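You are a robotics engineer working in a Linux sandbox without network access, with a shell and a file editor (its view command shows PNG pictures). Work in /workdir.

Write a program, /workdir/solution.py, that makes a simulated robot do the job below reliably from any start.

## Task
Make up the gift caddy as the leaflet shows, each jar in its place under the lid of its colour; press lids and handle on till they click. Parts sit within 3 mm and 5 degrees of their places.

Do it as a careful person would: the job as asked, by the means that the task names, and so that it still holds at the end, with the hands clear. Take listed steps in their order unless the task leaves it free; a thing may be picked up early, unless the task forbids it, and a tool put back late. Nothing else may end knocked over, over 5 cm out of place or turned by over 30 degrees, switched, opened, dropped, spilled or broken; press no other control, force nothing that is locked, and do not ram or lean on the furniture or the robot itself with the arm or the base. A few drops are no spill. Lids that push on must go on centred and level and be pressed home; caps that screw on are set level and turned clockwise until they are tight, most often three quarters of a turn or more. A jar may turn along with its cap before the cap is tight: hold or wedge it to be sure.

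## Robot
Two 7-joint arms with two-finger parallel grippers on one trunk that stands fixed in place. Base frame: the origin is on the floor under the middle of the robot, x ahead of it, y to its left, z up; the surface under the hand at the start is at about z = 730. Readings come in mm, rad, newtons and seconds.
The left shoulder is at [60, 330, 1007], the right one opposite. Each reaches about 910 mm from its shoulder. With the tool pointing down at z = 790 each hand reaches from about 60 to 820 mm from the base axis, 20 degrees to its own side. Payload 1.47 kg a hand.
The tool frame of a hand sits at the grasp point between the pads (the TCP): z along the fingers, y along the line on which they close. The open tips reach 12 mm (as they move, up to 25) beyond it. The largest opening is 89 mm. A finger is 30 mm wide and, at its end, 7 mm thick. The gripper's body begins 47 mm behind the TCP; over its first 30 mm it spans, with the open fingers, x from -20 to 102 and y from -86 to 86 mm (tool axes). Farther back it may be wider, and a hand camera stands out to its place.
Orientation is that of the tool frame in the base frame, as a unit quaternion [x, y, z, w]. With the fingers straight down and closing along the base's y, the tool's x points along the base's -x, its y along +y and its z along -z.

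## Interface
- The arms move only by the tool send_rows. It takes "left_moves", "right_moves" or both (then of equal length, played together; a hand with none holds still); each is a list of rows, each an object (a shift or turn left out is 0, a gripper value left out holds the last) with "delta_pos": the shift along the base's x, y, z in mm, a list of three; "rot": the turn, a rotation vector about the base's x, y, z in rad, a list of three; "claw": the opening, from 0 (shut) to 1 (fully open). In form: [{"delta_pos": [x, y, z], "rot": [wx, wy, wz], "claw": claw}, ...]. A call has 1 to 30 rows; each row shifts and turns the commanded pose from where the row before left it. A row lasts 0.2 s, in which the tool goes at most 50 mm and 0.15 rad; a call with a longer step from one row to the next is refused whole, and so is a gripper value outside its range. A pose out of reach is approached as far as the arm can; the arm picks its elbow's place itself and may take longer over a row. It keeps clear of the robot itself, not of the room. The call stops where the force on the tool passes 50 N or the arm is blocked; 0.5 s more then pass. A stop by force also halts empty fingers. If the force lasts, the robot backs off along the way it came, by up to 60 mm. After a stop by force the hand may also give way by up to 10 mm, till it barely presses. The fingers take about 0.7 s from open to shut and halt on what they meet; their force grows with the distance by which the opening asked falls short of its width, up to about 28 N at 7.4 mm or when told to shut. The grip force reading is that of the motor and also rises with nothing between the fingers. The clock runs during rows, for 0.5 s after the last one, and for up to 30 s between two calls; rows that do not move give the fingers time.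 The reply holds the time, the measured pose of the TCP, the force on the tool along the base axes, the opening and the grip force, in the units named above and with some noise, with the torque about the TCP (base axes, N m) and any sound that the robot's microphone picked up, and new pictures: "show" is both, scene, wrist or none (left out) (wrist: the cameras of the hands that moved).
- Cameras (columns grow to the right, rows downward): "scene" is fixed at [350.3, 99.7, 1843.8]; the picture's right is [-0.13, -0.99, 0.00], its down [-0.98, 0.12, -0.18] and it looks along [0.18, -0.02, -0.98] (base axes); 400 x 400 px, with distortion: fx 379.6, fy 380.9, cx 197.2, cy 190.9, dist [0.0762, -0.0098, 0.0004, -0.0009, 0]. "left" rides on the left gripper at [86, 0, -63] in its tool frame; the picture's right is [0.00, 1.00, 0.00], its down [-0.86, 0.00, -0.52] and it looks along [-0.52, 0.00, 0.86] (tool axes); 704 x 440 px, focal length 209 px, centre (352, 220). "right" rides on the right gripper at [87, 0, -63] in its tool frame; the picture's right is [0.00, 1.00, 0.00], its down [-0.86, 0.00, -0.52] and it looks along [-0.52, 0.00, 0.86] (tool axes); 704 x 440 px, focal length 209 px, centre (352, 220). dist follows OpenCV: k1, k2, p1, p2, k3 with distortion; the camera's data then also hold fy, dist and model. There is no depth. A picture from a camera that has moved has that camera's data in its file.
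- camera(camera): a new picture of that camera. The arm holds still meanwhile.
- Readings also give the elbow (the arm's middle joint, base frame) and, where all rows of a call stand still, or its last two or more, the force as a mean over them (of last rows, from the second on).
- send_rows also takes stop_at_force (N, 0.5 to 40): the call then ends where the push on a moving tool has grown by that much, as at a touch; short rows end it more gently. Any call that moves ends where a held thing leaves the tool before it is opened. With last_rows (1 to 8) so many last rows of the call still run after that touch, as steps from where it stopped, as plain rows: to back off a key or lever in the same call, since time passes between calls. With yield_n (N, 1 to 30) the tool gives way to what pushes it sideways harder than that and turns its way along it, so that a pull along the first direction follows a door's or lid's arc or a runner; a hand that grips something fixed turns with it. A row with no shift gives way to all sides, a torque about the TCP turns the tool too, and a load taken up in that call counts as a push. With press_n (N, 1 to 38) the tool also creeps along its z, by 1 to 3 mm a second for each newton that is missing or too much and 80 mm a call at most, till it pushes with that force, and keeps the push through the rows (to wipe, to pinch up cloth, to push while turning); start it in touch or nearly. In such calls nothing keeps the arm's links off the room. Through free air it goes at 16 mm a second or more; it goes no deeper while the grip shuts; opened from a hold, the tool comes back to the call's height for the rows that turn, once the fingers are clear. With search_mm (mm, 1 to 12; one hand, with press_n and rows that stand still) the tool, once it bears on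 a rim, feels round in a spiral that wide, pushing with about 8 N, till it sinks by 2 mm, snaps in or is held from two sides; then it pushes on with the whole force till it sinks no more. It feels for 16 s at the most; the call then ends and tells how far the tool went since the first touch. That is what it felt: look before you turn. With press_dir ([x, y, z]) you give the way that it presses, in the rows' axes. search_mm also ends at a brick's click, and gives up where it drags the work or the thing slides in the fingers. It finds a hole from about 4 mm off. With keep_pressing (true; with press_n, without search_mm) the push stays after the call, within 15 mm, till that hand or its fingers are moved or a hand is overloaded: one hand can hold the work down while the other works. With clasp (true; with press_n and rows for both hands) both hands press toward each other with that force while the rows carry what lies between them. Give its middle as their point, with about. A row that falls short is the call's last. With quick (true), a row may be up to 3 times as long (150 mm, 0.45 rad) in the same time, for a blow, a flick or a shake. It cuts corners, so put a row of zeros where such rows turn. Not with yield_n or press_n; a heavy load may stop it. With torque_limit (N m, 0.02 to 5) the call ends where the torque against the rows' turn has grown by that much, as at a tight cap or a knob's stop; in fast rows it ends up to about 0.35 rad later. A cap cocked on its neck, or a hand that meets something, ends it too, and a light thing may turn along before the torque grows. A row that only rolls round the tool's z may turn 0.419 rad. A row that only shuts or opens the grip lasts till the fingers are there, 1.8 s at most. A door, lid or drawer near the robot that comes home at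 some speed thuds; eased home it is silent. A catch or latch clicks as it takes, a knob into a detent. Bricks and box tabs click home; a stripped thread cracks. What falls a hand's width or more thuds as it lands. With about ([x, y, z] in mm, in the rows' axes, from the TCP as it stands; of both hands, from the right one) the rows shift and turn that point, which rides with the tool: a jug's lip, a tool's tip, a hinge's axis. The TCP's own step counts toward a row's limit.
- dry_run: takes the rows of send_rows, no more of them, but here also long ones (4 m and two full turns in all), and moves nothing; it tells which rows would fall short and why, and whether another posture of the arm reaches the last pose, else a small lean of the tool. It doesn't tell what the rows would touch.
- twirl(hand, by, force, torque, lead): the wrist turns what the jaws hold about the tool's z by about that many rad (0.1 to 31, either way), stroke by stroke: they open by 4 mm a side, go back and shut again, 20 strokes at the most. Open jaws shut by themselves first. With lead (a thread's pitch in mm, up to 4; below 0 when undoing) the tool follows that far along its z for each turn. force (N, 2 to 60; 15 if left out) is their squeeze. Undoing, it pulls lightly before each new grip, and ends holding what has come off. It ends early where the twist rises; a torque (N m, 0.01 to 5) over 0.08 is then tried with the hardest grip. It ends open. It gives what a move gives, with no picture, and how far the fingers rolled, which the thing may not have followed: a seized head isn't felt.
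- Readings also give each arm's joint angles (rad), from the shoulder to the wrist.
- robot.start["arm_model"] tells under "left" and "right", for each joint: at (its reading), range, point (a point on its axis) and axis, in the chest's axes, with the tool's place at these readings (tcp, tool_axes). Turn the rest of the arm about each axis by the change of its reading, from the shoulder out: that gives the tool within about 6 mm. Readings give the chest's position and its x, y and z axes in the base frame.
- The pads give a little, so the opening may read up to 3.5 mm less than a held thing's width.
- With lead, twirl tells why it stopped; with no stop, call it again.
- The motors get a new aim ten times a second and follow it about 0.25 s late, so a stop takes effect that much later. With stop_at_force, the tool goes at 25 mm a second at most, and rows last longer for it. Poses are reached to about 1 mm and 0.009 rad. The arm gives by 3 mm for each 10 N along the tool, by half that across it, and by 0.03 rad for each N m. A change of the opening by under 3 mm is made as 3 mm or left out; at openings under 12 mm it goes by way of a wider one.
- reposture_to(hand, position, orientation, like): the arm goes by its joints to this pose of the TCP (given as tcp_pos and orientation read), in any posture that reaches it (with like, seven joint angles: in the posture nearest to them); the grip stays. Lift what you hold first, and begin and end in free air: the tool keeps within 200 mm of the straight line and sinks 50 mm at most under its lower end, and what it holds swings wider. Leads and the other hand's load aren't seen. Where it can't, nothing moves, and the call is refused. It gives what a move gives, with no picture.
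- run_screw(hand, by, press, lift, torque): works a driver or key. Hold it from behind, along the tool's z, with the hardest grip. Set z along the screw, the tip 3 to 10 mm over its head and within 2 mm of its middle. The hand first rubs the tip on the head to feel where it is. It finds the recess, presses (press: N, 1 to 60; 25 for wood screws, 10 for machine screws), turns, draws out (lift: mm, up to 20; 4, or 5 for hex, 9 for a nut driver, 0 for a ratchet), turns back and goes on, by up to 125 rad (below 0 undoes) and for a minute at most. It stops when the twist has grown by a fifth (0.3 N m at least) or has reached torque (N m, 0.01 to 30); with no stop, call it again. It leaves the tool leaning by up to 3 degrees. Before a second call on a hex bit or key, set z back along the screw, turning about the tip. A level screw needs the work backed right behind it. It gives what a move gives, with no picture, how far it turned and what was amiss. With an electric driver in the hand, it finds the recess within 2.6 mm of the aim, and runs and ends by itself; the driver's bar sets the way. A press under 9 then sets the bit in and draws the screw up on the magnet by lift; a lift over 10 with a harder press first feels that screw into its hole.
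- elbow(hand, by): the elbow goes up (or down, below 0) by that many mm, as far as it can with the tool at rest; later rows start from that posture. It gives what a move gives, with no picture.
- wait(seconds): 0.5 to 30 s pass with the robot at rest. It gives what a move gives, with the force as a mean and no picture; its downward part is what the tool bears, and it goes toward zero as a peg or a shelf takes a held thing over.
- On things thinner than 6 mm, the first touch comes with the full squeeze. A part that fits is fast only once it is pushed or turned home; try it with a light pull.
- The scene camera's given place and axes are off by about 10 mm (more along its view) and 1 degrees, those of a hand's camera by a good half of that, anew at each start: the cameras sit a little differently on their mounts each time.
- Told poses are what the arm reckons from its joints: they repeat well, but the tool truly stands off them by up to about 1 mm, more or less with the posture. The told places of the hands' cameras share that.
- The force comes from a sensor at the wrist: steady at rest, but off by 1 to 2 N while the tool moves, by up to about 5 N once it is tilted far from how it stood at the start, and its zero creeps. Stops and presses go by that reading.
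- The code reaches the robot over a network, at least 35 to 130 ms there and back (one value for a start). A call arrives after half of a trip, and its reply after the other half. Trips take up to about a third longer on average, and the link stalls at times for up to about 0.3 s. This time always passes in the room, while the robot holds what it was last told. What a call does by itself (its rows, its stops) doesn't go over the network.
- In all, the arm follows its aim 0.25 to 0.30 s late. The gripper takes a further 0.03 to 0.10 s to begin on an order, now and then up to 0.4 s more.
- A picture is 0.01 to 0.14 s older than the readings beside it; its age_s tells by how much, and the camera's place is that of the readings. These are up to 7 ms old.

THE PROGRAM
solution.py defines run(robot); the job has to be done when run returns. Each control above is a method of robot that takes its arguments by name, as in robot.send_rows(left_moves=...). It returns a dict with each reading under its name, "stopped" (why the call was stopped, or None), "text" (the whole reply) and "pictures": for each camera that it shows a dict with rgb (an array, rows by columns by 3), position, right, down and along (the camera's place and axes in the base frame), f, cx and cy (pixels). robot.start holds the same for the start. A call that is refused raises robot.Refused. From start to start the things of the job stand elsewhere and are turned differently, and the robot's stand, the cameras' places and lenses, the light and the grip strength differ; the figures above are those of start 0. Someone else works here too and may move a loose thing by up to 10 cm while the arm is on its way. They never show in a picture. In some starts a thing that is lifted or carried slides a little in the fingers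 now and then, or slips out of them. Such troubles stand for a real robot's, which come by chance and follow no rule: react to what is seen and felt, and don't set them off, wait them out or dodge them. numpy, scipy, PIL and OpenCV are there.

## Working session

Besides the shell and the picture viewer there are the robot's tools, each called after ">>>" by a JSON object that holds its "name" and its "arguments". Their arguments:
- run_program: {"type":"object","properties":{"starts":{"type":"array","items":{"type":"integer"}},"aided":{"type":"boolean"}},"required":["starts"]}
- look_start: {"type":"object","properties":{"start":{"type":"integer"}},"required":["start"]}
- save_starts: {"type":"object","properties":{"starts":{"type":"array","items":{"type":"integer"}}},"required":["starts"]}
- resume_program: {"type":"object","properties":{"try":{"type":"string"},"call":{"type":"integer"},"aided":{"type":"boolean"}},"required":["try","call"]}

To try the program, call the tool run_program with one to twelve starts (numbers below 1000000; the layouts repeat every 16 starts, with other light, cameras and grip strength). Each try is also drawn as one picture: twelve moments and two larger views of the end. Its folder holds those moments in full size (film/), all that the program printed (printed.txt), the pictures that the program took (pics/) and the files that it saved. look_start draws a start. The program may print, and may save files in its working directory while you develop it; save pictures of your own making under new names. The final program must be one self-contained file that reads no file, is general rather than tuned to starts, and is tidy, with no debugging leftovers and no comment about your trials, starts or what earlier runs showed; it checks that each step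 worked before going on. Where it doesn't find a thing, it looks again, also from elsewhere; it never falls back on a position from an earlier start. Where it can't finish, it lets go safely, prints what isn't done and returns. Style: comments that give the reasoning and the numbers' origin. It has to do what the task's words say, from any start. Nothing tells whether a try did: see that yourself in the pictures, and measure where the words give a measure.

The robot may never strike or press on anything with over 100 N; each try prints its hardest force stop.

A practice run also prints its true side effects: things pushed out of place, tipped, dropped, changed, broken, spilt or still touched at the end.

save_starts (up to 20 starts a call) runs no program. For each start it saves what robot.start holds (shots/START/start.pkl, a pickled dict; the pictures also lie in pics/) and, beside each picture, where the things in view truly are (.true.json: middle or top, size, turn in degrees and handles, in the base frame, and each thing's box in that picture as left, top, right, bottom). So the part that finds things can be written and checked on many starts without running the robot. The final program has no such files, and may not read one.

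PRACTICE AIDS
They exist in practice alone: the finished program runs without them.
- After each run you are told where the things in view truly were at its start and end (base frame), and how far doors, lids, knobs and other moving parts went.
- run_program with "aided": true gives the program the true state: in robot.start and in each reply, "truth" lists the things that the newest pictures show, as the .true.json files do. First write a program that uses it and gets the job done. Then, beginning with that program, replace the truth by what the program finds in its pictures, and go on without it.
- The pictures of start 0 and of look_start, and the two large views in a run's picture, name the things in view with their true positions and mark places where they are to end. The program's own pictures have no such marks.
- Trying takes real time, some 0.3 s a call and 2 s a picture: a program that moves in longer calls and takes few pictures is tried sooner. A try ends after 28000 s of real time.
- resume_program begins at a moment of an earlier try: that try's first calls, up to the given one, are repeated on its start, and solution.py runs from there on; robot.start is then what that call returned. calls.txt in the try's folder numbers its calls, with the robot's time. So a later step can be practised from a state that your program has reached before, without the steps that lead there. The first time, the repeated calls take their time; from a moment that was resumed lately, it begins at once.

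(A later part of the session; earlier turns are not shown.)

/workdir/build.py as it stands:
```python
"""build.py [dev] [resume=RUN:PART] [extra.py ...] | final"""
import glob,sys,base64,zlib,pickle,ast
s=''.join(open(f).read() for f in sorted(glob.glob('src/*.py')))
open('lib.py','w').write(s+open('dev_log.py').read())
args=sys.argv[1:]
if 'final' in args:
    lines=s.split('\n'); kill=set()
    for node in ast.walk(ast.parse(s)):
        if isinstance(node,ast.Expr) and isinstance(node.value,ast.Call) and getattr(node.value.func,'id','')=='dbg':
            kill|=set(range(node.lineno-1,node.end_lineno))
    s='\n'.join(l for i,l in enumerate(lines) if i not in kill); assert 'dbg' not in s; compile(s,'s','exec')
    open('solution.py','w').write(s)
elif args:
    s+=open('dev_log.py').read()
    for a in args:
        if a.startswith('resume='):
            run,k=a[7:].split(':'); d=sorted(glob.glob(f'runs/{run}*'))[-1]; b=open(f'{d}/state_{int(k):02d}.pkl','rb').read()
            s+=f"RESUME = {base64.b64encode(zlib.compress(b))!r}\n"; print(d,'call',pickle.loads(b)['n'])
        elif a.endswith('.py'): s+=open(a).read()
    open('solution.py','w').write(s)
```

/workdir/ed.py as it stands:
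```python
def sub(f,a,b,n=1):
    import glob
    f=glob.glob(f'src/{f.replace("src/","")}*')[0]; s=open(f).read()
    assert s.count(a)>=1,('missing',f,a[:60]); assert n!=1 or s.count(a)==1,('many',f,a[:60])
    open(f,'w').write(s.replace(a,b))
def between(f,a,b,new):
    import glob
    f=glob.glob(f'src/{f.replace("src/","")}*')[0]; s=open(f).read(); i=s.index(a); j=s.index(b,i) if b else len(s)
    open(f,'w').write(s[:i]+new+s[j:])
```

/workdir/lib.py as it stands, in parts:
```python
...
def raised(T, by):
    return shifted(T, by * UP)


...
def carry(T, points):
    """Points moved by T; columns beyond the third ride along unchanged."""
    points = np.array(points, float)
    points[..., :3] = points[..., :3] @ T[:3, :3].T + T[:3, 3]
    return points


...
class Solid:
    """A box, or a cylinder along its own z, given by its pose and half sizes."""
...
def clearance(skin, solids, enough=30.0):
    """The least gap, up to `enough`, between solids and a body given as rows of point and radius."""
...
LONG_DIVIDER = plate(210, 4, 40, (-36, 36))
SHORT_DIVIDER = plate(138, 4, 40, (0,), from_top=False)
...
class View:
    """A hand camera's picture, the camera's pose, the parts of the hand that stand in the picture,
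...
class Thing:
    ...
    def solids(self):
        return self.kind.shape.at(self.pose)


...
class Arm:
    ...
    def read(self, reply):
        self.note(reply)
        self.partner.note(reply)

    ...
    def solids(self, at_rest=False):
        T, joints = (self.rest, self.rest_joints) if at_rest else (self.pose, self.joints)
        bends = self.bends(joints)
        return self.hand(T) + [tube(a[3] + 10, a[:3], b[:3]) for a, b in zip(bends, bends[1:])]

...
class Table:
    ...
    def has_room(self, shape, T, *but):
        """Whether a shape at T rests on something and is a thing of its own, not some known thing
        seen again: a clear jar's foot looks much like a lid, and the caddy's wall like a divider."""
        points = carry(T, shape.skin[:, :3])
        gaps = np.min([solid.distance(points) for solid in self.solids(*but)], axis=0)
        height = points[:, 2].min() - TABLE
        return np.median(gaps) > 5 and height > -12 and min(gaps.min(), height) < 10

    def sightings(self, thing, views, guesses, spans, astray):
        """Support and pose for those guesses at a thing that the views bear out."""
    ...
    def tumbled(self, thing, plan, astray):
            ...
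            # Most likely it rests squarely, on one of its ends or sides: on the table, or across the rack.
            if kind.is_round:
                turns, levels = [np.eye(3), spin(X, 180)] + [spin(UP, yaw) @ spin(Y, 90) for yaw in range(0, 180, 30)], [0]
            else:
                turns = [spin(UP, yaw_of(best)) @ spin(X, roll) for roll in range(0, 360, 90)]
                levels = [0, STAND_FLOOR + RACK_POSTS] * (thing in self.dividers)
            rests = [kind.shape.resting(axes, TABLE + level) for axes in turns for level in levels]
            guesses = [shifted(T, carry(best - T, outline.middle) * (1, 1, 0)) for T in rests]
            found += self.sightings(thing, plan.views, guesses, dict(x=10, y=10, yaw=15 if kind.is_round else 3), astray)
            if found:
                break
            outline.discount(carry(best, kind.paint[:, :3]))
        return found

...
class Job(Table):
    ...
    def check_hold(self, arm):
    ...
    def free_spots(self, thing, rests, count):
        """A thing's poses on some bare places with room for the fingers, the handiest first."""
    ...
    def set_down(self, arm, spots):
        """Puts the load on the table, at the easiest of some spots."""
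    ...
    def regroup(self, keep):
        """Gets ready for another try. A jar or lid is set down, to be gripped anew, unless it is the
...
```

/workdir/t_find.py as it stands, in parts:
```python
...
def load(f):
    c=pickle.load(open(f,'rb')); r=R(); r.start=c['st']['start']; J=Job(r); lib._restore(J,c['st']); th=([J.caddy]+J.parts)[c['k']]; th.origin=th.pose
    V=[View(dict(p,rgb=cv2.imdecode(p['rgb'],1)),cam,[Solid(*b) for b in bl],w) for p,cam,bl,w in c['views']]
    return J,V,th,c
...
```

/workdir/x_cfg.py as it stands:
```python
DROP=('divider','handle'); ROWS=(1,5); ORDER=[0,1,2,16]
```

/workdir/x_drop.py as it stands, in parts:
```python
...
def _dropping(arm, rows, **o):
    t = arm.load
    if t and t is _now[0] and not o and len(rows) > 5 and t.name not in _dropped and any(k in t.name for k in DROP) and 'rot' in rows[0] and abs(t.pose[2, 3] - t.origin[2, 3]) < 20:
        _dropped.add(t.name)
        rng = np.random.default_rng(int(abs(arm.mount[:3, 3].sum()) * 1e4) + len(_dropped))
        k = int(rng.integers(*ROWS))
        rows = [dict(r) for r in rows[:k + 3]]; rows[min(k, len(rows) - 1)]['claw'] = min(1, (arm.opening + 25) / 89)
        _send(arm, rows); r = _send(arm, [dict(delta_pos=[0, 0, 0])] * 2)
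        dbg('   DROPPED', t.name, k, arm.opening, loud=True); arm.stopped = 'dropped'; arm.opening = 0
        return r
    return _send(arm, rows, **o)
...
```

```bash
cd /workdir && export OMP_NUM_THREADS=1; for c in 029_start30_243 028_start19_051 029_start27_200; do python t_find.py $c -v -a | cut -c1-140 | head -24; done; python t_find.py 029_start30_243 028_start19_051 029_start27_200 028_start19_128 -d | tail -1
```

```text
        scores [514.3  76.  771.4] [100. 100.  99.  99.  99.  99.]
        candidate first short divider [513.4  70.7 759. ] [ 1.   0.  -0.2] 0.6
        candidate first short divider [552.7  71.3 751.6] [-1.  -0.   0.2] 0.62
        candidate first short divider [552.7  71.5 750.7] [-1.  -0.   0.2] 0.66
        candidate first short divider [513.4  72.7 758.3] [ 1.   0.  -0.2] 0.62
        candidate first short divider [552.7  71.3 751.6] [-1.  -0.   0.2] 0.61
        candidate first short divider [513.4  72.7 758.2] [ 1.   0.  -0.2] 0.6
        candidate first short divider [552.8  71.3 750.7] [-1.  -0.   0.2] 0.65
        candidate first short divider [513.4  72.8 758.2] [ 1.   0.  -0.2] 0.61
        candidate first short divider [552.   73.4 753. ] [-1.  -0.   0.2] 0.56
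        candidate first short divider [513.1  72.9 761. ] [ 1.   0.  -0.2] 0.53
        candidate first short divider [513.3  72.7 759.2] [ 1.   0.  -0.2] 0.59
        candidate first short divider [552.5  73.7 751. ] [-1.  -0.   0.2] 0.61
        candidate first short divider [548.   70.8 730. ] [0. 0. 1.] 0.21
        candidate first short divider [528.7  70.7 746. ] [0. 0. 1.] 0.18
        candidate first short divider [547.3  70.4 770. ] [ 0.  0. -1.] 0.26
        candidate first short divider [528.7  70.9 786. ] [ 0.  0. -1.] 0.18
        merits first short divider [0.36, 0.37, 0.38, 0.39, 0.4]
029_30_243 first short divider (535, 71, 748) 90 m 0.40 e 7 tilt 79 10s BAD 78
good 0
        scores [624.1  83.7 732.9] [100. 100.  98.  98.  98.  97.]
        candidate long divider [641.5  95.6 746. ] [0. 0. 1.] 0.43
        candidate long divider [657.9  86.8 732. ] [-1.  0.  0.] 0.64
        candidate long divider [656.2  88.7 748. ] [-1.  0.  0.] 0.5
        candidate long divider [641.5  98.5 786. ] [-0.  0. -1.] 0.44
        candidate long divider [618.   88.2 732. ] [ 1. -0. -0.] 0.72
        candidate long divider [616.3  91.6 748. ] [ 1. -0. -0.] 0.54
        merits long divider [0.5, 0.54]
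028_19_051 long divider (626, 84, 750) 0 m 0.54 e 13 tilt 90 5s BAD 72
good 0
        scores [596.2 199.9 747.3] [100. 100. 100. 100. 100. 100.]
        candidate first short divider [598.3 199.  749.6] [ 0.9 -0.1 -0.5] 0.75
        candidate first short divider [633.3 196.2 730.8] [-0.9  0.1  0.5] 0.69
        candidate first short divider [598.4 198.9 749.4] [ 0.9 -0.1 -0.5] 0.75
        candidate first short divider [633.7 195.4 729.7] [-0.9  0.1  0.5] 0.7
        candidate first short divider [598.3 199.  749.6] [ 0.9 -0.1 -0.5] 0.75
        candidate first short divider [633.4 196.  730.6] [-0.9  0.1  0.5] 0.69
        candidate first short divider [598.4 198.9 749.4] [ 0.9 -0.1 -0.5] 0.74
        candidate first short divider [633.3 196.3 730.8] [-0.9  0.1  0.5] 0.68
        candidate first short divider [633.5 195.7 730.4] [-0.9  0.1  0.5] 0.71
        candidate first short divider [598.3 198.9 749.5] [ 0.9 -0.1 -0.5] 0.75
        candidate first short divider [598.3 199.  749.6] [ 0.9 -0.1 -0.5] 0.75
        candidate first short divider [633.3 196.2 730.8] [-0.9  0.1  0.5] 0.7
        candidate first short divider [595.3 206.3 730. ] [0. 0. 1.] 0.39
        candidate first short divider [618.3 196.  746. ] [0. 0. 1.] 0.32
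        candidate first short divider [593.7 198.8 732. ] [ 1.  -0.1  0. ] 0.65
        candidate first short divider [598.8 197.9 748. ] [ 1.  -0.1  0. ] 0.49
        candidate first short divider [596. 197. 770.] [ 0. -0. -1.] 0.31
        candidate first short divider [618.3 196.2 786. ] [ 0. -0. -1.] 0.32
        candidate first short divider [633.6 196.  732. ] [-1.   0.1 -0. ] 0.61
        candidate first short divider [638.7 195.2 748. ] [-1.   0.1 -0. ] 0.49
        merits first short divider [0.63, 0.63, 0.63, 0.63, 0.65]
029_27_200 first short divider (616, 198, 741) 119 m 0.65 e 9 tilt 90 10s BAD 89
good 0
good 0
```

View /workdir/v/a.png

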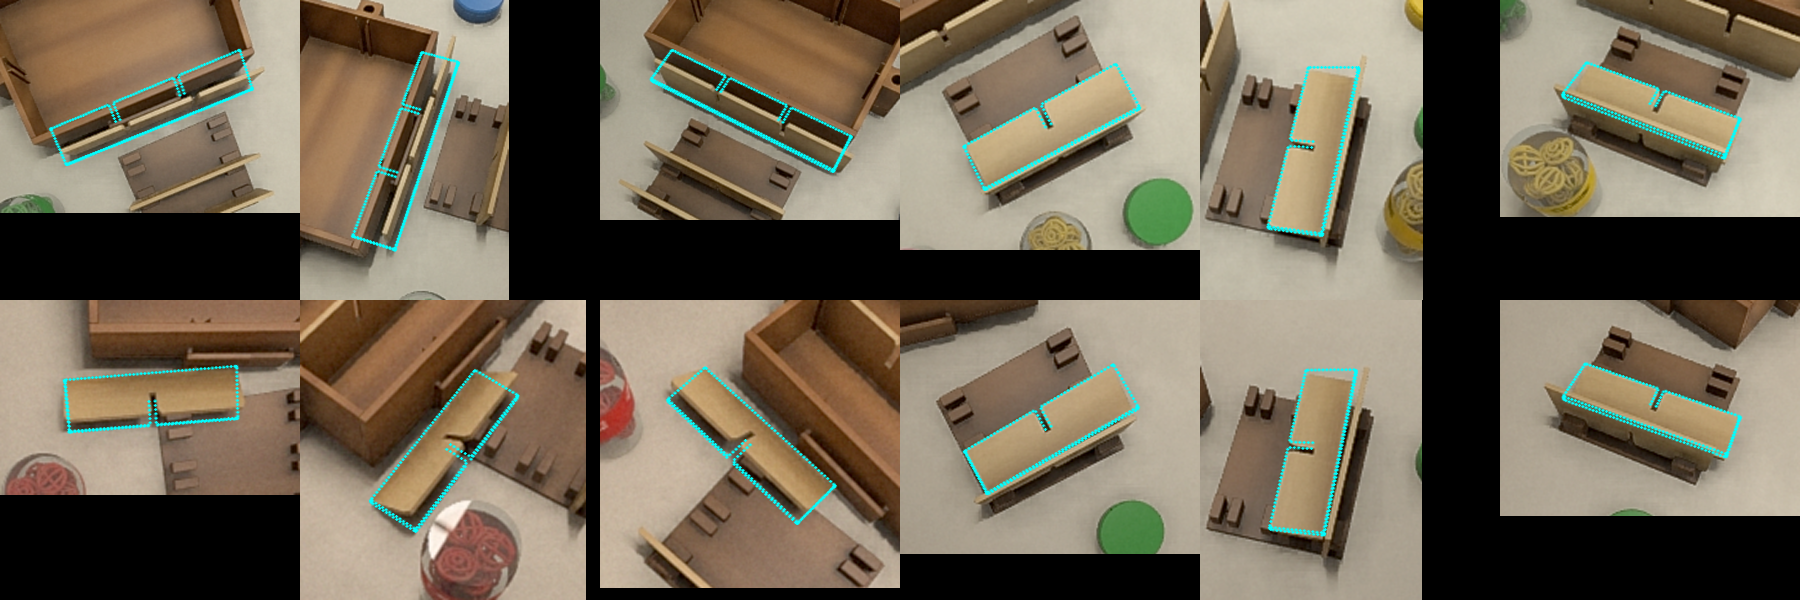

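```bash
cd /workdir && export OMP_NUM_THREADS=1; cat > tmp/e7.py <<'E'
from ed import *
sub('75','''        return np.median(gaps) > 5 and height''','''        # A divider is only 4 mm thick, and may lie face to face with something.
        apart = np.percentile(gaps, 75) > 3 if shape in (LONG_DIVIDER, SHORT_DIVIDER) else np.median(gaps) > 5
        return apart and height''')
sub('75','''            found += self.sightings(thing, plan.views, guesses, dict(x=10, y=10, yaw=15 if kind.is_round else 3), astray)
''','''            for support, T in self.sightings(thing, plan.views, guesses, dict(x=10, y=10, yaw=15 if kind.is_round else 3), astray):
                if kind.is_round or clearance(carry(T, kind.shape.skin), self.solids(thing, *astray)) > -1.5:
                    found.append((support, T))
''')
E
PYTHONPATH=. python tmp/e7.py && python build.py && (timeout 560 python t_find.py _start divider -a -0 > tmp/o1.txt & timeout 560 python t_find.py _start divider -a -1 > tmp/o2.txt; wait); cat tmp/o1.txt tmp/o2.txt | sort -u > tmp/new.txt; grep -c . tmp/new.txt; grep -E "BAD|good" tmp/new.txt; awk '{for(i=1;i<=NF;i++) if($i=="m") printf "%s ",$(i+1)}' tmp/new.txt
```

```text
64
027_19_120 first short divider (553, 84, 761) 7 m 0.61 e 97 tilt 180 7s BAD 168
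028_18_080 long divider (575, 33, 748) 90 m 0.55 e 5 tilt 77 12s BAD 55
028_19_128 first short divider (533, 77, 748) 90 m 0.34 e 7 tilt 77 11s BAD 70
029_23_050 long divider (574, 86, 748) 90 m 0.51 e 6 tilt 79 12s BAD 58
029_27_062 long divider (573, 128, 748) 90 m 0.28 e 12 tilt 78 12s BAD 69
029_27_200 first short divider (616, 198, 741) 119 m 0.65 e 9 tilt 90 11s BAD 89
029_30_049 long divider (574, 78, 748) 90 m 0.43 e 7 tilt 82 12s BAD 60
029_30_243 first short divider (535, 71, 748) 90 m 0.40 e 7 tilt 79 11s BAD 78
good 24
good 30
0.67 0.72 0.69 0.77 0.68 0.73 0.61 0.57 0.66 0.75 0.59 0.70 0.74 0.58 0.58 0.69 0.67 0.83 0.82 0.61 0.75 0.55 0.76 0.76 0.84 0.34 0.71 0.70 0.74 0.70 0.69 0.69 0.72 0.63 0.76 0.69 0.69 0.82 0.78 0.75 0.72 0.58 0.56 0.68 0.59 0.66 0.55 0.64 0.56 0.56 0.76 0.68 0.51 0.28 0.77 0.68 0.65 0.68 0.69 0.71 0.43 0.40 
```

```bash
cd /workdir && export OMP_NUM_THREADS=1; sed -n 1,66p src/30_solids.py | grep -n "def distance" -A14; sed -n 3,5p tmp/new.txt; python t_find.py 029_start23_050 -v -a | cut -c1-140 | tail -9
```

```text
15:    def distance(self, points):
16-        """How far each point lies outside (below 0: inside)."""
17-        p = np.abs((points - self.T[:3, 3]) @ self.T[:3, :3])
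18-        if self.is_round:
19-            over = np.c_[np.hypot(p[:, 0], p[:, 1]), p[:, 2]] - self.half[1:]
20-        else:
21-            over = p - self.half
22-        return np.linalg.norm(np.maximum(over, 0), axis=1) + np.minimum(over.max(axis=1), 0)
23-
24-    def entry(self, eye, points, grow=0.0):
25-        """After what share of the way from the eye to each point the solid, grown by some mm, is
26-        met; 1 if it isn't."""
27-        half = self.half + grow
28-        start = (eye - self.T[:3, 3]) @ self.T[:3, :3]
29-        way = (points - eye) @ self.T[:3, :3] + 1e-9
027_16_127 second short divider (528, 79, 748) 90 m 0.69 e 1 tilt 89 9s  105
027_18_080 long divider (582, 71, 748) 90 m 0.77 e 2 tilt 90 12s  19
027_18_168 first short divider (616, 47, 743) 90 m 0.68 e 2 tilt 90 10s  140
        candidate long divider [597.2  84.6 732. ] [-1. -0.  0.] 0.38
        candidate long divider [596.   87.6 748. ] [-1. -0.  0.] 0.84
        candidate long divider [591.4  92.8 770. ] [-0. -0. -1.] 0.18
        candidate long divider [588.1  95.2 786. ] [-0. -0. -1.] 0.14
        candidate long divider [556.8  91.9 732. ] [ 1.  0. -0.] 0.37
        candidate long divider [556.   85.8 748. ] [ 1.  0. -0.] 0.75
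        merits long divider [0.41, 0.42, 0.48, 0.49, 0.51]
029_23_050 long divider (574, 86, 748) 90 m 0.51 e 6 tilt 79 13s BAD 58
good 0
```

```bash
cd /workdir && export OMP_NUM_THREADS=1; python - <<'E'
s=open('t_find.py').read()
s=s.replace("    V=[View(","    J.fixtures=[Solid(raised(x.T,-1),x.half-(0,0,1),x.is_round) if tuple(x.half)==(11,52,7) else x for x in J.fixtures]\n    V=[View(")
open('t_find.py','w').write(s)
E
(timeout 560 python t_find.py _start divider -a -0 > tmp/o1.txt & timeout 560 python t_find.py _start divider -a -1 > tmp/o2.txt; wait); cat tmp/o1.txt tmp/o2.txt | sort -u > tmp/new.txt; grep -c . tmp/new.txt; grep -E "BAD|good" tmp/new.txt; for c in 029_start30_243 027_start19_120; do python t_find.py $c -v -a | cut -c1-140 | tail -12; done
```

```text
64
027_19_120 first short divider (553, 84, 761) 7 m 0.61 e 97 tilt 180 7s BAD 168
good 29
good 32
        candidate first short divider [513.3  72.7 758.3] [ 1.   0.  -0.2] 0.61
        candidate first short divider [552.4  73.7 751.1] [-1.  -0.   0.2] 0.62
        candidate first short divider [513.6  70.3 757.6] [ 1.   0.  -0.2] 0.63
        candidate first short divider [547.3  70.9 730. ] [0. 0. 1.] 0.28
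        candidate first short divider [528.7  70.7 746. ] [0. 0. 1.] 0.19
        candidate first short divider [553.7  71.8 748. ] [-1. -0.  0.] 0.78
        candidate first short divider [547.3  70.6 770. ] [-0. -0. -1.] 0.26
        candidate first short divider [528.7  70.9 786. ] [-0. -0. -1.] 0.18
        candidate first short divider [513.7  70.7 748. ] [ 1.  0. -0.] 0.71
        merits first short divider [0.39, 0.4, 0.4, 0.71, 0.78]
029_30_243 first short divider (535, 71, 748) 90 m 0.78 e 1 tilt 90 9s  79
good 1
        candidate first short divider [614.6 123.4 759.3] [ 0.7 -0.   0.8] 0.65
        candidate first short divider [640.2 122.8 790. ] [-0.6  0.  -0.8] 0.62
        candidate first short divider [614.7 123.1 759.2] [ 0.6 -0.   0.8] 0.6
        candidate first short divider [628.8 128.  730. ] [0. 0. 1.] 0.43
        candidate first short divider [641.3 123.9 746. ] [0. 0. 1.] 0.6
        candidate first short divider [659.8 124.3 748. ] [-1.  0.  0.] 0.45
        candidate first short divider [628.9 126.6 770. ] [-0.  0. -1.] 0.41
        candidate first short divider [641.3 123.8 786. ] [-0.  0. -1.] 0.61
        candidate first short divider [619.8 123.8 748. ] [ 1. -0. -0.] 0.41
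        merits first short divider [0.43, 0.44, 0.45, 0.6, 0.61]
027_19_120 first short divider (553, 84, 761) 7 m 0.61 e 97 tilt 180 6s BAD 168
good 0
```

```bash
cd /workdir && export OMP_NUM_THREADS=1; cat > tmp/e7.py <<'E'
from ed import *
between('90','    def regroup','        for thing in [self.caddy] + self.parts:\n            if thing.lost','''    def regroup(self, keep):
        """Gets ready for another try. A jar or lid is set down, to be gripped anew, unless it is the
        one to keep and has failed only once in this grip; a divider, which won't stay standing, after
        three failures. Then all that has gone astray is looked for."""
        for arm in self.arms:
            thing = arm.load
            if thing:
                self.check_hold(arm)
            if (thing in self.jars + self.lids and (thing not in keep or thing.kind.righted or arm.mishaps > 1)
                    or thing in self.dividers and arm.mishaps > 2):
                self.set_down(arm, self.free_spots(thing, arm.mishaps < 2 and thing.kind.righted or thing.kind.rests, 4))
''')
E
PYTHONPATH=. python tmp/e7.py && python build.py; sed -i 's/and not o and len(rows) > 5 and/and not o and t.origin is not None and len(rows) > 5 and/' x_drop.py; (timeout 400 python mc.py div 20 36 > tmp/o1.txt 2>&1 & timeout 400 sh -c 'python mc.py lid 0 5; python mc.py flip 0 5; python mc.py inv 0 4; python mc.py cell 0 4; python mc.py handle 0 8' > tmp/o2.txt 2>&1; wait); cat tmp/o1.txt tmp/o2.txt | cut -c1-160
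```

```text
div 20 [461  37] ok | take:secr0 over:secl12 3s
div 21 [576 -68] ok | take:lonl0 over:lonr46 4s
div 22 [467  28] ok | take:grer0 PUSH take:secl0 over:secr12 20s
div 23 [638 318] ok | take:lonl0 take:lonr0 over:lonl12 7s
div 24 [492 213] ok | take:firr0 over:firl12 4s
div 25 [640 159] ok | PUSH take:pinl0 PUSH take:oral0 take:firl0 over:firr36 35s
div 26 [392  60] ok | take:secl0 over:secr36 3s
div 27 [656 308] ok | take:lonl0 take:lonr0 over:lonl12 7s
div 28 [500 -51] ok | take:firl0 over:firr36 3s
div 29 [458 136] ok | take:secl0 over:secr12 3s
div 30 [518 182] ok | take:lonl0 over:lonr46 4s
div 31 [550 -21] ok | take:secl12 PUSH take:firl0 over:firr36 15s
div 32 [632 141] ok | take:pinl0 PUSH take:secl0 over:secr36 17s
div 33 [534 -45] ok | take:secl0 over:secr24 3s
div 34 [652 238] ok | take:grel0 take:lonl0 over:lonr46 7s
div 35 [489 252] ok | take:oral0 take:pinl0 take:lonl0 over:lonr46 22s
lid 0 [ 638 -117] ok | take:oral15 4s
lid 1 [576 -93] ok | take:grel22 3s
lid 2 [ 527 -227] ok | take:oral38 2s
lid 3 [ 841 -119] ok | take:blur38 2s
lid 4 [777 -94] ok | take:blur30 2s
flip 0 [ 616 -135] ok | take:oral58 take:orar37 3s
flip 1 [ 584 -107] ok | take:grel58 take:grer37 4s
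flip 2 [ 528 -225] ok | take:oral58 take:orar37 3s
flip 3 [ 835 -118] ok | take:blur58 take:blur30 28s
flip 4 [761 -92] ok | take:blur58 take:blul37 8s
inv 0 [550 329] ok | take:oral25 take:oral32 take:oral8 8s
inv 1 [778 289] ok | take:grel67 take:grel10 take:grel32 take:grel22 41s
inv 2 [413 246] ok | take:oral25 take:oral0 take:oral32 take:oral0 28s
inv 3 [695 228] ok | take:blul58 take:blul0 take:blur32 take:blul8 32s
cell 0 [682  31] ok | 0s
cell 1 [660  64] ok | take:grel58 take:grer0 take:grel32 take:grel22 50s
cell 2 [666  63] ok | 0s
cell 3 [701  77] ok | take:blur58 take:blul32 take:blul8 8s
handle 0 [ 678 -261] ok | take:hanr0 take:hanl0 over:hanr55 3s
handle 1 [ 684 -391] ok | take:hanr15 over:hanl15 3s
handle 2 [ 692 -252] ok | take:hanr15 take:hanl0 over:hanr55 3s
handle 3 [ 691 -322] ok | take:hanr0 over:hanl45 3s
handle 4 [ 638 -317] ok | take:hanr0 take:hanl0 over:hanr55 3s
handle 5 [ 628 -303] ok | take:hanr0 take:hanl0 over:hanr45 4s
handle 6 [ 605 -361] ok | take:hanr0 over:hanl15 3s
handle 7 [ 696 -335] FAIL no hand can set the  | 1s
```

```bash
cd /workdir && python build.py dev x_cfg.py x_drop.py
```

```text
(no output)
```

>>> {"name": "run_program", "arguments": {"starts": [17,19,23,30,28], "aided": true}}

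```text
start 17: the program ran to its end; ended at 706 s after 293 calls; force stops 0; side effects: none; picture: runs/030_start17/film.png
truly, at the start (base frame, mm): gift caddy middle [732.0, 98.0, 753.0], turned -100.0 degrees; long divider middle [590.0, 80.0, 754.0], turned -90.0 degrees; short divider middle [510.0, 80.0, 754.0], turned -90.0 degrees; short divider middle [550.0, 80.0, 754.0], turned -90.0 degrees; red cracker jar middle [879.0, 427.0, 765.0], turned 43.0 degrees; yellow cracker jar middle [732.0, 437.0, 765.0], turned -165.0 degrees; green cracker jar middle [565.0, 259.0, 765.0], turned -34.0 degrees; pink cracker jar middle [427.0, 251.0, 765.0], turned 176.0 degrees; blue cracker jar middle [623.0, 368.0, 765.0], turned 138.0 degrees; orange cracker jar middle [523.0, 385.0, 765.0], turned -31.0 degrees; gift card middle [810.0, 325.0, 768.0], turned -90.0 degrees; red jar lid middle [464.0, -176.0, 737.0], turned -158.0 degrees; yellow jar lid middle [583.0, -216.0, 737.0], turned 41.0 degrees; green jar lid middle [423.0, 170.0, 737.0], turned -13.0 degrees; pink jar lid middle [442.0, 78.0, 737.0], turned -85.0 degrees; blue jar lid middle [622.0, -111.0, 737.0], turned 149.0 degrees
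truly, at the end (base frame, mm): gift caddy middle [729.0, 104.0, 753.0], turned -99.0 degrees; long divider middle [734.0, 103.0, 756.0], turned -99.0 degrees; short divider middle [728.0, 68.0, 756.0], turned 171.0 degrees; short divider middle [740.0, 138.0, 756.0], turned 170.0 degrees; red cracker jar middle [879.0, 427.0, 765.0], turned 43.0 degrees; yellow cracker jar middle [732.0, 437.0, 765.0], turned -165.0 degrees; green cracker jar middle [400.0, -30.0, 765.0], turned -63.0 degrees; pink cracker jar middle [427.0, 251.0, 765.0], turned 176.0 degrees; blue cracker jar middle [623.0, 368.0, 765.0], turned 138.0 degrees; orange cracker jar middle [523.0, 385.0, 765.0], turned -31.0 degrees; gift card middle [810.0, 325.0, 768.0], turned -90.0 degrees; red jar lid middle [464.0, -176.0, 737.0], turned -158.0 degrees; yellow jar lid middle [583.0, -216.0, 737.0], turned 41.0 degrees; green jar lid middle [423.0, 170.0, 737.0], turned -13.0 degrees; pink jar lid middle [442.0, 78.0, 737.0], turned -85.0 degrees; blue jar lid middle [622.0, -111.0, 737.0], turned 149.0 degrees
293 t706 cpu 151

start 19: the program ran to its end; ended at 535 s after 224 calls; force stops 0; side effects: none; picture: runs/030_start19/film.png
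truly, at the start (base frame, mm): gift caddy middle [713.0, 96.0, 753.0], turned -91.0 degrees; long divider middle [590.0, 80.0, 754.0], turned -90.0 degrees; short divider middle [510.0, 80.0, 754.0], turned -90.0 degrees; short divider middle [550.0, 80.0, 754.0], turned -90.0 degrees; red cracker jar middle [891.0, 326.0, 765.0], turned 104.0 degrees; yellow cracker jar middle [447.0, 117.0, 765.0], turned -30.0 degrees; green cracker jar middle [578.0, 252.0, 765.0], turned -165.0 degrees; pink cracker jar middle [475.0, 241.0, 765.0], turned -175.0 degrees; blue cracker jar middle [713.0, 400.0, 765.0], turned -92.0 degrees; orange cracker jar middle [486.0, 381.0, 765.0], turned -46.0 degrees; gift card middle [810.0, 325.0, 768.0], turned -90.0 degrees; red jar lid middle [353.0, -148.0, 737.0], turned 5.0 degrees; yellow jar lid middle [455.0, -99.0, 737.0], turned -161.0 degrees; green jar lid middle [428.0, 24.0, 737.0], turned -127.0 degrees; pink jar lid middle [640.0, -353.0, 737.0], turned -21.0 degrees; blue jar lid middle [614.0, -119.0, 737.0], turned -86.0 degrees
truly, at the end (base frame, mm): gift caddy middle [710.0, 95.0, 753.0], turned -91.0 degrees; long divider middle [714.0, 95.0, 756.0], turned 89.0 degrees; short divider middle [714.0, 59.0, 756.0], turned -1.0 degrees; short divider middle [715.0, 131.0, 756.0], turned -2.0 degrees; red cracker jar middle [891.0, 326.0, 765.0], turned 104.0 degrees; yellow cracker jar middle [447.0, 117.0, 765.0], turned -30.0 degrees; green cracker jar middle [578.0, 252.0, 765.0], turned -165.0 degrees; pink cracker jar middle [475.0, 241.0, 765.0], turned -175.0 degrees; blue cracker jar middle [713.0, 400.0, 765.0], turned -92.0 degrees; orange cracker jar middle [486.0, 381.0, 765.0], turned -46.0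 degrees; gift card middle [810.0, 325.0, 768.0], turned -90.0 degrees; red jar lid middle [353.0, -148.0, 737.0], turned 5.0 degrees; yellow jar lid middle [455.0, -99.0, 737.0], turned -161.0 degrees; green jar lid middle [428.0, 24.0, 737.0], turned -127.0 degrees; pink jar lid middle [640.0, -353.0, 737.0], turned -21.0 degrees; blue jar lid middle [614.0, -119.0, 737.0], turned -86.0 degrees
224 t535 cpu 93

start 23: the program ran to its end; ended at 518 s after 218 calls; force stops 0; side effects: none; picture: runs/030_start23/film.png
truly, at the start (base frame, mm): gift caddy middle [700.0, 83.0, 753.0], turned -96.0 degrees; long divider middle [590.0, 80.0, 754.0], turned -90.0 degrees; short divider middle [510.0, 80.0, 754.0], turned -90.0 degrees; short divider middle [550.0, 80.0, 754.0], turned -90.0 degrees; red cracker jar middle [864.0, 458.0, 765.0], turned 160.0 degrees; yellow cracker jar middle [541.0, 260.0, 765.0], turned -174.0 degrees; green cracker jar middle [680.0, 339.0, 765.0], turned -125.0 degrees; pink cracker jar middle [400.0, 126.0, 765.0], turned 169.0 degrees; blue cracker jar middle [571.0, 351.0, 765.0], turned -151.0 degrees; orange cracker jar middle [454.0, 290.0, 765.0], turned 171.0 degrees; gift card middle [810.0, 325.0, 768.0], turned -90.0 degrees; red jar lid middle [399.0, -79.0, 737.0], turned -95.0 degrees; yellow jar lid middle [457.0, -198.0, 737.0], turned 22.0 degrees; green jar lid middle [505.0, -98.0, 737.0], turned 51.0 degrees; pink jar lid middle [806.0, -129.0, 737.0], turned 115.0 degrees; blue jar lid middle [716.0, -106.0, 737.0], turned -94.0 degrees
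truly, at the end (base frame, mm): gift caddy middle [695.0, 83.0, 753.0], turned -97.0 degrees; long divider middle [699.0, 82.0, 756.0], turned -97.0 degrees; short divider middle [696.0, 47.0, 756.0], turned -6.0 degrees; short divider middle [704.0, 118.0, 756.0], turned -7.0 degrees; red cracker jar middle [864.0, 458.0, 765.0], turned 160.0 degrees; yellow cracker jar middle [541.0, 260.0, 765.0], turned -174.0 degrees; green cracker jar middle [680.0, 339.0, 765.0], turned -125.0 degrees; pink cracker jar middle [400.0, 126.0, 765.0], turned 169.0 degrees; blue cracker jar middle [571.0, 351.0, 765.0], turned -151.0 degrees; gift card middle [810.0, 325.0, 768.0], turned -90.0 degrees; red jar lid middle [399.0, -79.0, 737.0], turned -95.0 degrees; yellow jar lid middle [457.0, -196.0, 737.0], turned 24.0 degrees; green jar lid middle [505.0, -98.0, 737.0], turned 51.0 degrees; pink jar lid middle [806.0, -129.0, 737.0], turned 115.0 degrees; blue jar lid middle [723.0, -82.0, 737.0], turned -107.0 degrees; orange jar lid middle [599.0, -188.0, 737.0], turned -78.0 degrees
218 t518 cpu 101

start 30: the program ran to its end; ended at 637 s after 259 calls; force stops 0; side effects: none; picture: runs/030_start30/film.png
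truly, at the start (base frame, mm): gift caddy middle [733.0, 122.0, 753.0], turned -105.0 degrees; long divider middle [590.0, 80.0, 754.0], turned -90.0 degrees; short divider middle [510.0, 80.0, 754.0], turned -90.0 degrees; short divider middle [550.0, 80.0, 754.0], turned -90.0 degrees; red cracker jar middle [573.0, 292.0, 765.0], turned 87.0 degrees; yellow cracker jar middle [536.0, 431.0, 765.0], turned -161.0 degrees; green cracker jar middle [754.0, 421.0, 765.0], turned 136.0 degrees; pink cracker jar middle [411.0, 224.0, 765.0], turned 113.0 degrees; blue cracker jar middle [656.0, 367.0, 765.0], turned 68.0 degrees; orange cracker jar middle [445.0, 325.0, 765.0], turned 159.0 degrees; gift card middle [810.0, 325.0, 768.0], turned -90.0 degrees; red jar lid middle [396.0, -126.0, 737.0], turned -172.0 degrees; yellow jar lid middle [721.0, -210.0, 737.0], turned -84.0 degrees; green jar lid middle [426.0, 43.0, 737.0], turned 0.0 degrees; pink jar lid middle [781.0, -111.0, 737.0], turned -133.0 degrees; blue jar lid middle [885.0, -198.0, 737.0], turned -55.0 degrees
truly, at the end (base frame, mm): gift caddy middle [747.0, 98.0, 753.0], turned -108.0 degrees; long divider middle [751.0, 97.0, 756.0], turned 72.0 degrees; short divider middle [740.0, 63.0, 756.0], turned -18.0 degrees; short divider middle [763.0, 131.0, 756.0], turned 162.0 degrees; red cracker jar middle [550.0, 301.0, 765.0], turned 88.0 degrees; yellow cracker jar middle [536.0, 431.0, 765.0], turned -161.0 degrees; green cracker jar middle [754.0, 421.0, 765.0], turned 136.0 degrees; pink cracker jar middle [411.0, 224.0, 765.0], turned 113.0 degrees; blue cracker jar middle [656.0, 367.0, 765.0], turned 68.0 degrees; orange cracker jar middle [445.0, 325.0, 765.0], turned 159.0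 degrees; gift card middle [810.0, 325.0, 768.0], turned -90.0 degrees; red jar lid middle [396.0, -126.0, 737.0], turned -172.0 degrees; yellow jar lid middle [721.0, -210.0, 737.0], turned -84.0 degrees; green jar lid middle [426.0, 43.0, 737.0], turned 0.0 degrees; pink jar lid middle [781.0, -111.0, 737.0], turned -133.0 degrees; blue jar lid middle [885.0, -198.0, 737.0], turned -55.0 degrees
259 t637 cpu 148

start 28: the program ran to its end; ended at 804 s after 324 calls; force stops 0; side effects: none; picture: runs/030_start28/film.png
truly, at the start (base frame, mm): gift caddy middle [733.0, 85.0, 753.0], turned -96.0 degrees; long divider middle [590.0, 80.0, 754.0], turned -90.0 degrees; short divider middle [510.0, 80.0, 754.0], turned -90.0 degrees; short divider middle [550.0, 80.0, 754.0], turned -90.0 degrees; red cracker jar middle [712.0, 303.0, 765.0], turned -167.0 degrees; yellow cracker jar middle [450.0, 312.0, 765.0], turned -145.0 degrees; green cracker jar middle [784.0, 411.0, 765.0], turned 126.0 degrees; pink cracker jar middle [530.0, 210.0, 765.0], turned 67.0 degrees; blue cracker jar middle [574.0, 298.0, 765.0], turned -85.0 degrees; orange cracker jar middle [621.0, 405.0, 765.0], turned -119.0 degrees; gift card middle [810.0, 325.0, 768.0], turned -90.0 degrees; red jar lid middle [372.0, 31.0, 737.0], turned 52.0 degrees; yellow jar lid middle [737.0, -133.0, 737.0], turned 112.0 degrees; green jar lid middle [563.0, -89.0, 737.0], turned -108.0 degrees; pink jar lid middle [433.0, -116.0, 737.0], turned -53.0 degrees; blue jar lid middle [645.0, -146.0, 737.0], turned -91.0 degrees
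truly, at the end (base frame, mm): gift caddy middle [731.0, 81.0, 753.0], turned -95.0 degrees; long divider middle [735.0, 81.0, 756.0], turned 85.0 degrees; short divider middle [731.0, 45.0, 756.0], turned -5.0 degrees; short divider middle [738.0, 117.0, 756.0], turned 174.0 degrees; red cracker jar middle [712.0, 303.0, 765.0], turned -167.0 degrees; yellow cracker jar middle [411.0, 240.0, 765.0], turned -148.0 degrees; green cracker jar middle [784.0, 411.0, 765.0], turned 126.0 degrees; pink cracker jar middle [530.0, 210.0, 765.0], turned 67.0 degrees; blue cracker jar middle [430.0, 150.0, 765.0], turned -116.0 degrees; orange cracker jar middle [621.0, 405.0, 765.0], turned -119.0 degrees; gift card middle [810.0, 325.0, 768.0], turned -90.0 degrees; red jar lid middle [372.0, 31.0, 737.0], turned 52.0 degrees; yellow jar lid middle [737.0, -133.0, 737.0], turned 112.0 degrees; green jar lid middle [563.0, -89.0, 737.0], turned -108.0 degrees; pink jar lid middle [433.0, -116.0, 737.0], turned -53.0 degrees; blue jar lid middle [654.0, -144.0, 737.0], turned -89.0 degrees
324 t804 cpu 184
```

```bash
cd /workdir && ls runs | tail -12 && python tl.py 030 2>&1 | tail -60; grep RESULT runs/030*/dbg.txt
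```

```text
028_start30
029_start16
029_start17
029_start20
029_start23
029_start27
029_start30
030_start17
030_start19
030_start23
030_start28
030_start30
030_start17 
  42:SLIP long divider; F1(591,79); 65:long divider doesn't go into its slot
  90:SLIP first short divider; F90(602,94); 107:drag; F90(605,131); 122:drag; F90(606,175); 137:aside green ; 147:drag; F90(609,217)
  203:SLIP second short divider; F90(532,87)
  264:SLIP handle; F0(660,-291); 282:slid | 293 t706 cpu 151
030_start19 
  42:SLIP long divider; F90(637,87)ERR7; 51:drag; F90(610,55)
  112:SLIP first short divider; F6(567,72)
  153:SLIP second short divider; F1(510,80)
  190:SLIP handle; F0(660,-290); 205:REFUSED repo | 224 t535 cpu 93
030_start23 
  42:SLIP long divider; 48:REFUSED repo; 49:left hand didn't get there: out of reach; F1(591,80)
  86:SLIP first short divider; F0(558,74)
  126:SLIP second short divider; F1(510,77); 143:slid
  163:SLIP handle; F91(595,-273) | 218 t518 cpu 101
030_start28 
  41:SLIP long divider; F90(595,83)
  97:SLIP first short divider; F90(604,84); 112:drag; F100(603,126); 127:drag; F90(605,163); 141:aside blue j; 152:drag; F90(604,206)
  214:SLIP second short divider; F1(511,81); 254:REFUSED repo
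  256:SLIP handle; F89(485,-184)
  278:SLIP handle; F89(491,-189) | 324 t804 cpu 184
030_start30 
  42:SLIP long divider; F0(633,97); 49:aside red ja; 59:drag; F0(639,143); F0(756,97); 95:caddy moved; 96:long divider can't be brought to its place; 97:long divider can't be brought to its place; 98:long divider can't be brought to its place
  139:SLIP first short divider; F90(550,73); 238:REFUSED repo | 259 t637 cpu 148
runs/030_start17/dbg.txt: 79   187 RESULT ok long divider
runs/030_start17/dbg.txt:193   484 RESULT ok first short divider
runs/030_start17/dbg.txt:253   625 RESULT ok second short divider
runs/030_start17/dbg.txt:290   698 RESULT ok handle
runs/030_start19/dbg.txt: 99   257 RESULT ok long divider
runs/030_start19/dbg.txt:142   360 RESULT ok first short divider
runs/030_start19/dbg.txt:179   449 RESULT ok second short divider
runs/030_start19/dbg.txt:221   528 RESULT ok handle
runs/030_start23/dbg.txt: 75   185 RESULT ok long divider
runs/030_start23/dbg.txt:115   275 RESULT ok first short divider
runs/030_start23/dbg.txt:152   364 RESULT ok second short divider
runs/030_start23/dbg.txt:215   512 RESULT ok handle
runs/030_start28/dbg.txt: 85   203 RESULT ok long divider
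runs/030_start28/dbg.txt:204   519 RESULT ok first short divider
runs/030_start28/dbg.txt:241   606 RESULT ok second short divider
runs/030_start28/dbg.txt:321   797 RESULT ok handle
runs/030_start30/dbg.txt:127   330 RESULT ok long divider
runs/030_start30/dbg.txt:226   583 RESULT ok first short divider
runs/030_start30/dbg.txt:256   631 RESULT ok handle
```

```bash
cd /workdir && wc -l src/* && cat build.py
```

```text
    94 src/10_geometry.py
    81 src/20_kinematics.py
   157 src/30_solids.py
    88 src/35_kit.py
    61 src/40_hand.py
   156 src/50_vision.py
    71 src/55_calibration.py
    63 src/60_search.py
   181 src/62_reading.py
   156 src/65_things.py
   153 src/70_arm.py
   262 src/75_table.py
   135 src/80_planning.py
   687 src/90_job.py
  2345 total
"""build.py [dev] [resume=RUN:PART] [extra.py ...] | final"""
import glob,sys,base64,zlib,pickle,ast
s=''.join(open(f).read() for f in sorted(glob.glob('src/*.py')))
open('lib.py','w').write(s+open('dev_log.py').read())
args=sys.argv[1:]
if 'final' in args:
    lines=s.split('\n'); kill=set()
    for node in ast.walk(ast.parse(s)):
        if isinstance(node,ast.Expr) and isinstance(node.value,ast.Call) and getattr(node.value.func,'id','')=='dbg':
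            kill|=set(range(node.lineno-1,node.end_lineno))
    s='\n'.join(l for i,l in enumerate(lines) if i not in kill); assert 'dbg' not in s; compile(s,'s','exec')
    open('solution.py','w').write(s)
elif args:
    s+=open('dev_log.py').read()
    for a in args:
        if a.startswith('resume='):
            run,k=a[7:].split(':'); d=sorted(glob.glob(f'runs/{run}*'))[-1]; b=open(f'{d}/state_{int(k):02d}.pkl','rb').read()
            s+=f"RESUME = {base64.b64encode(zlib.compress(b))!r}\n"; print(d,'call',pickle.loads(b)['n'])
        elif a.endswith('.py'): s+=open(a).read()
    open('solution.py','w').write(s)
```

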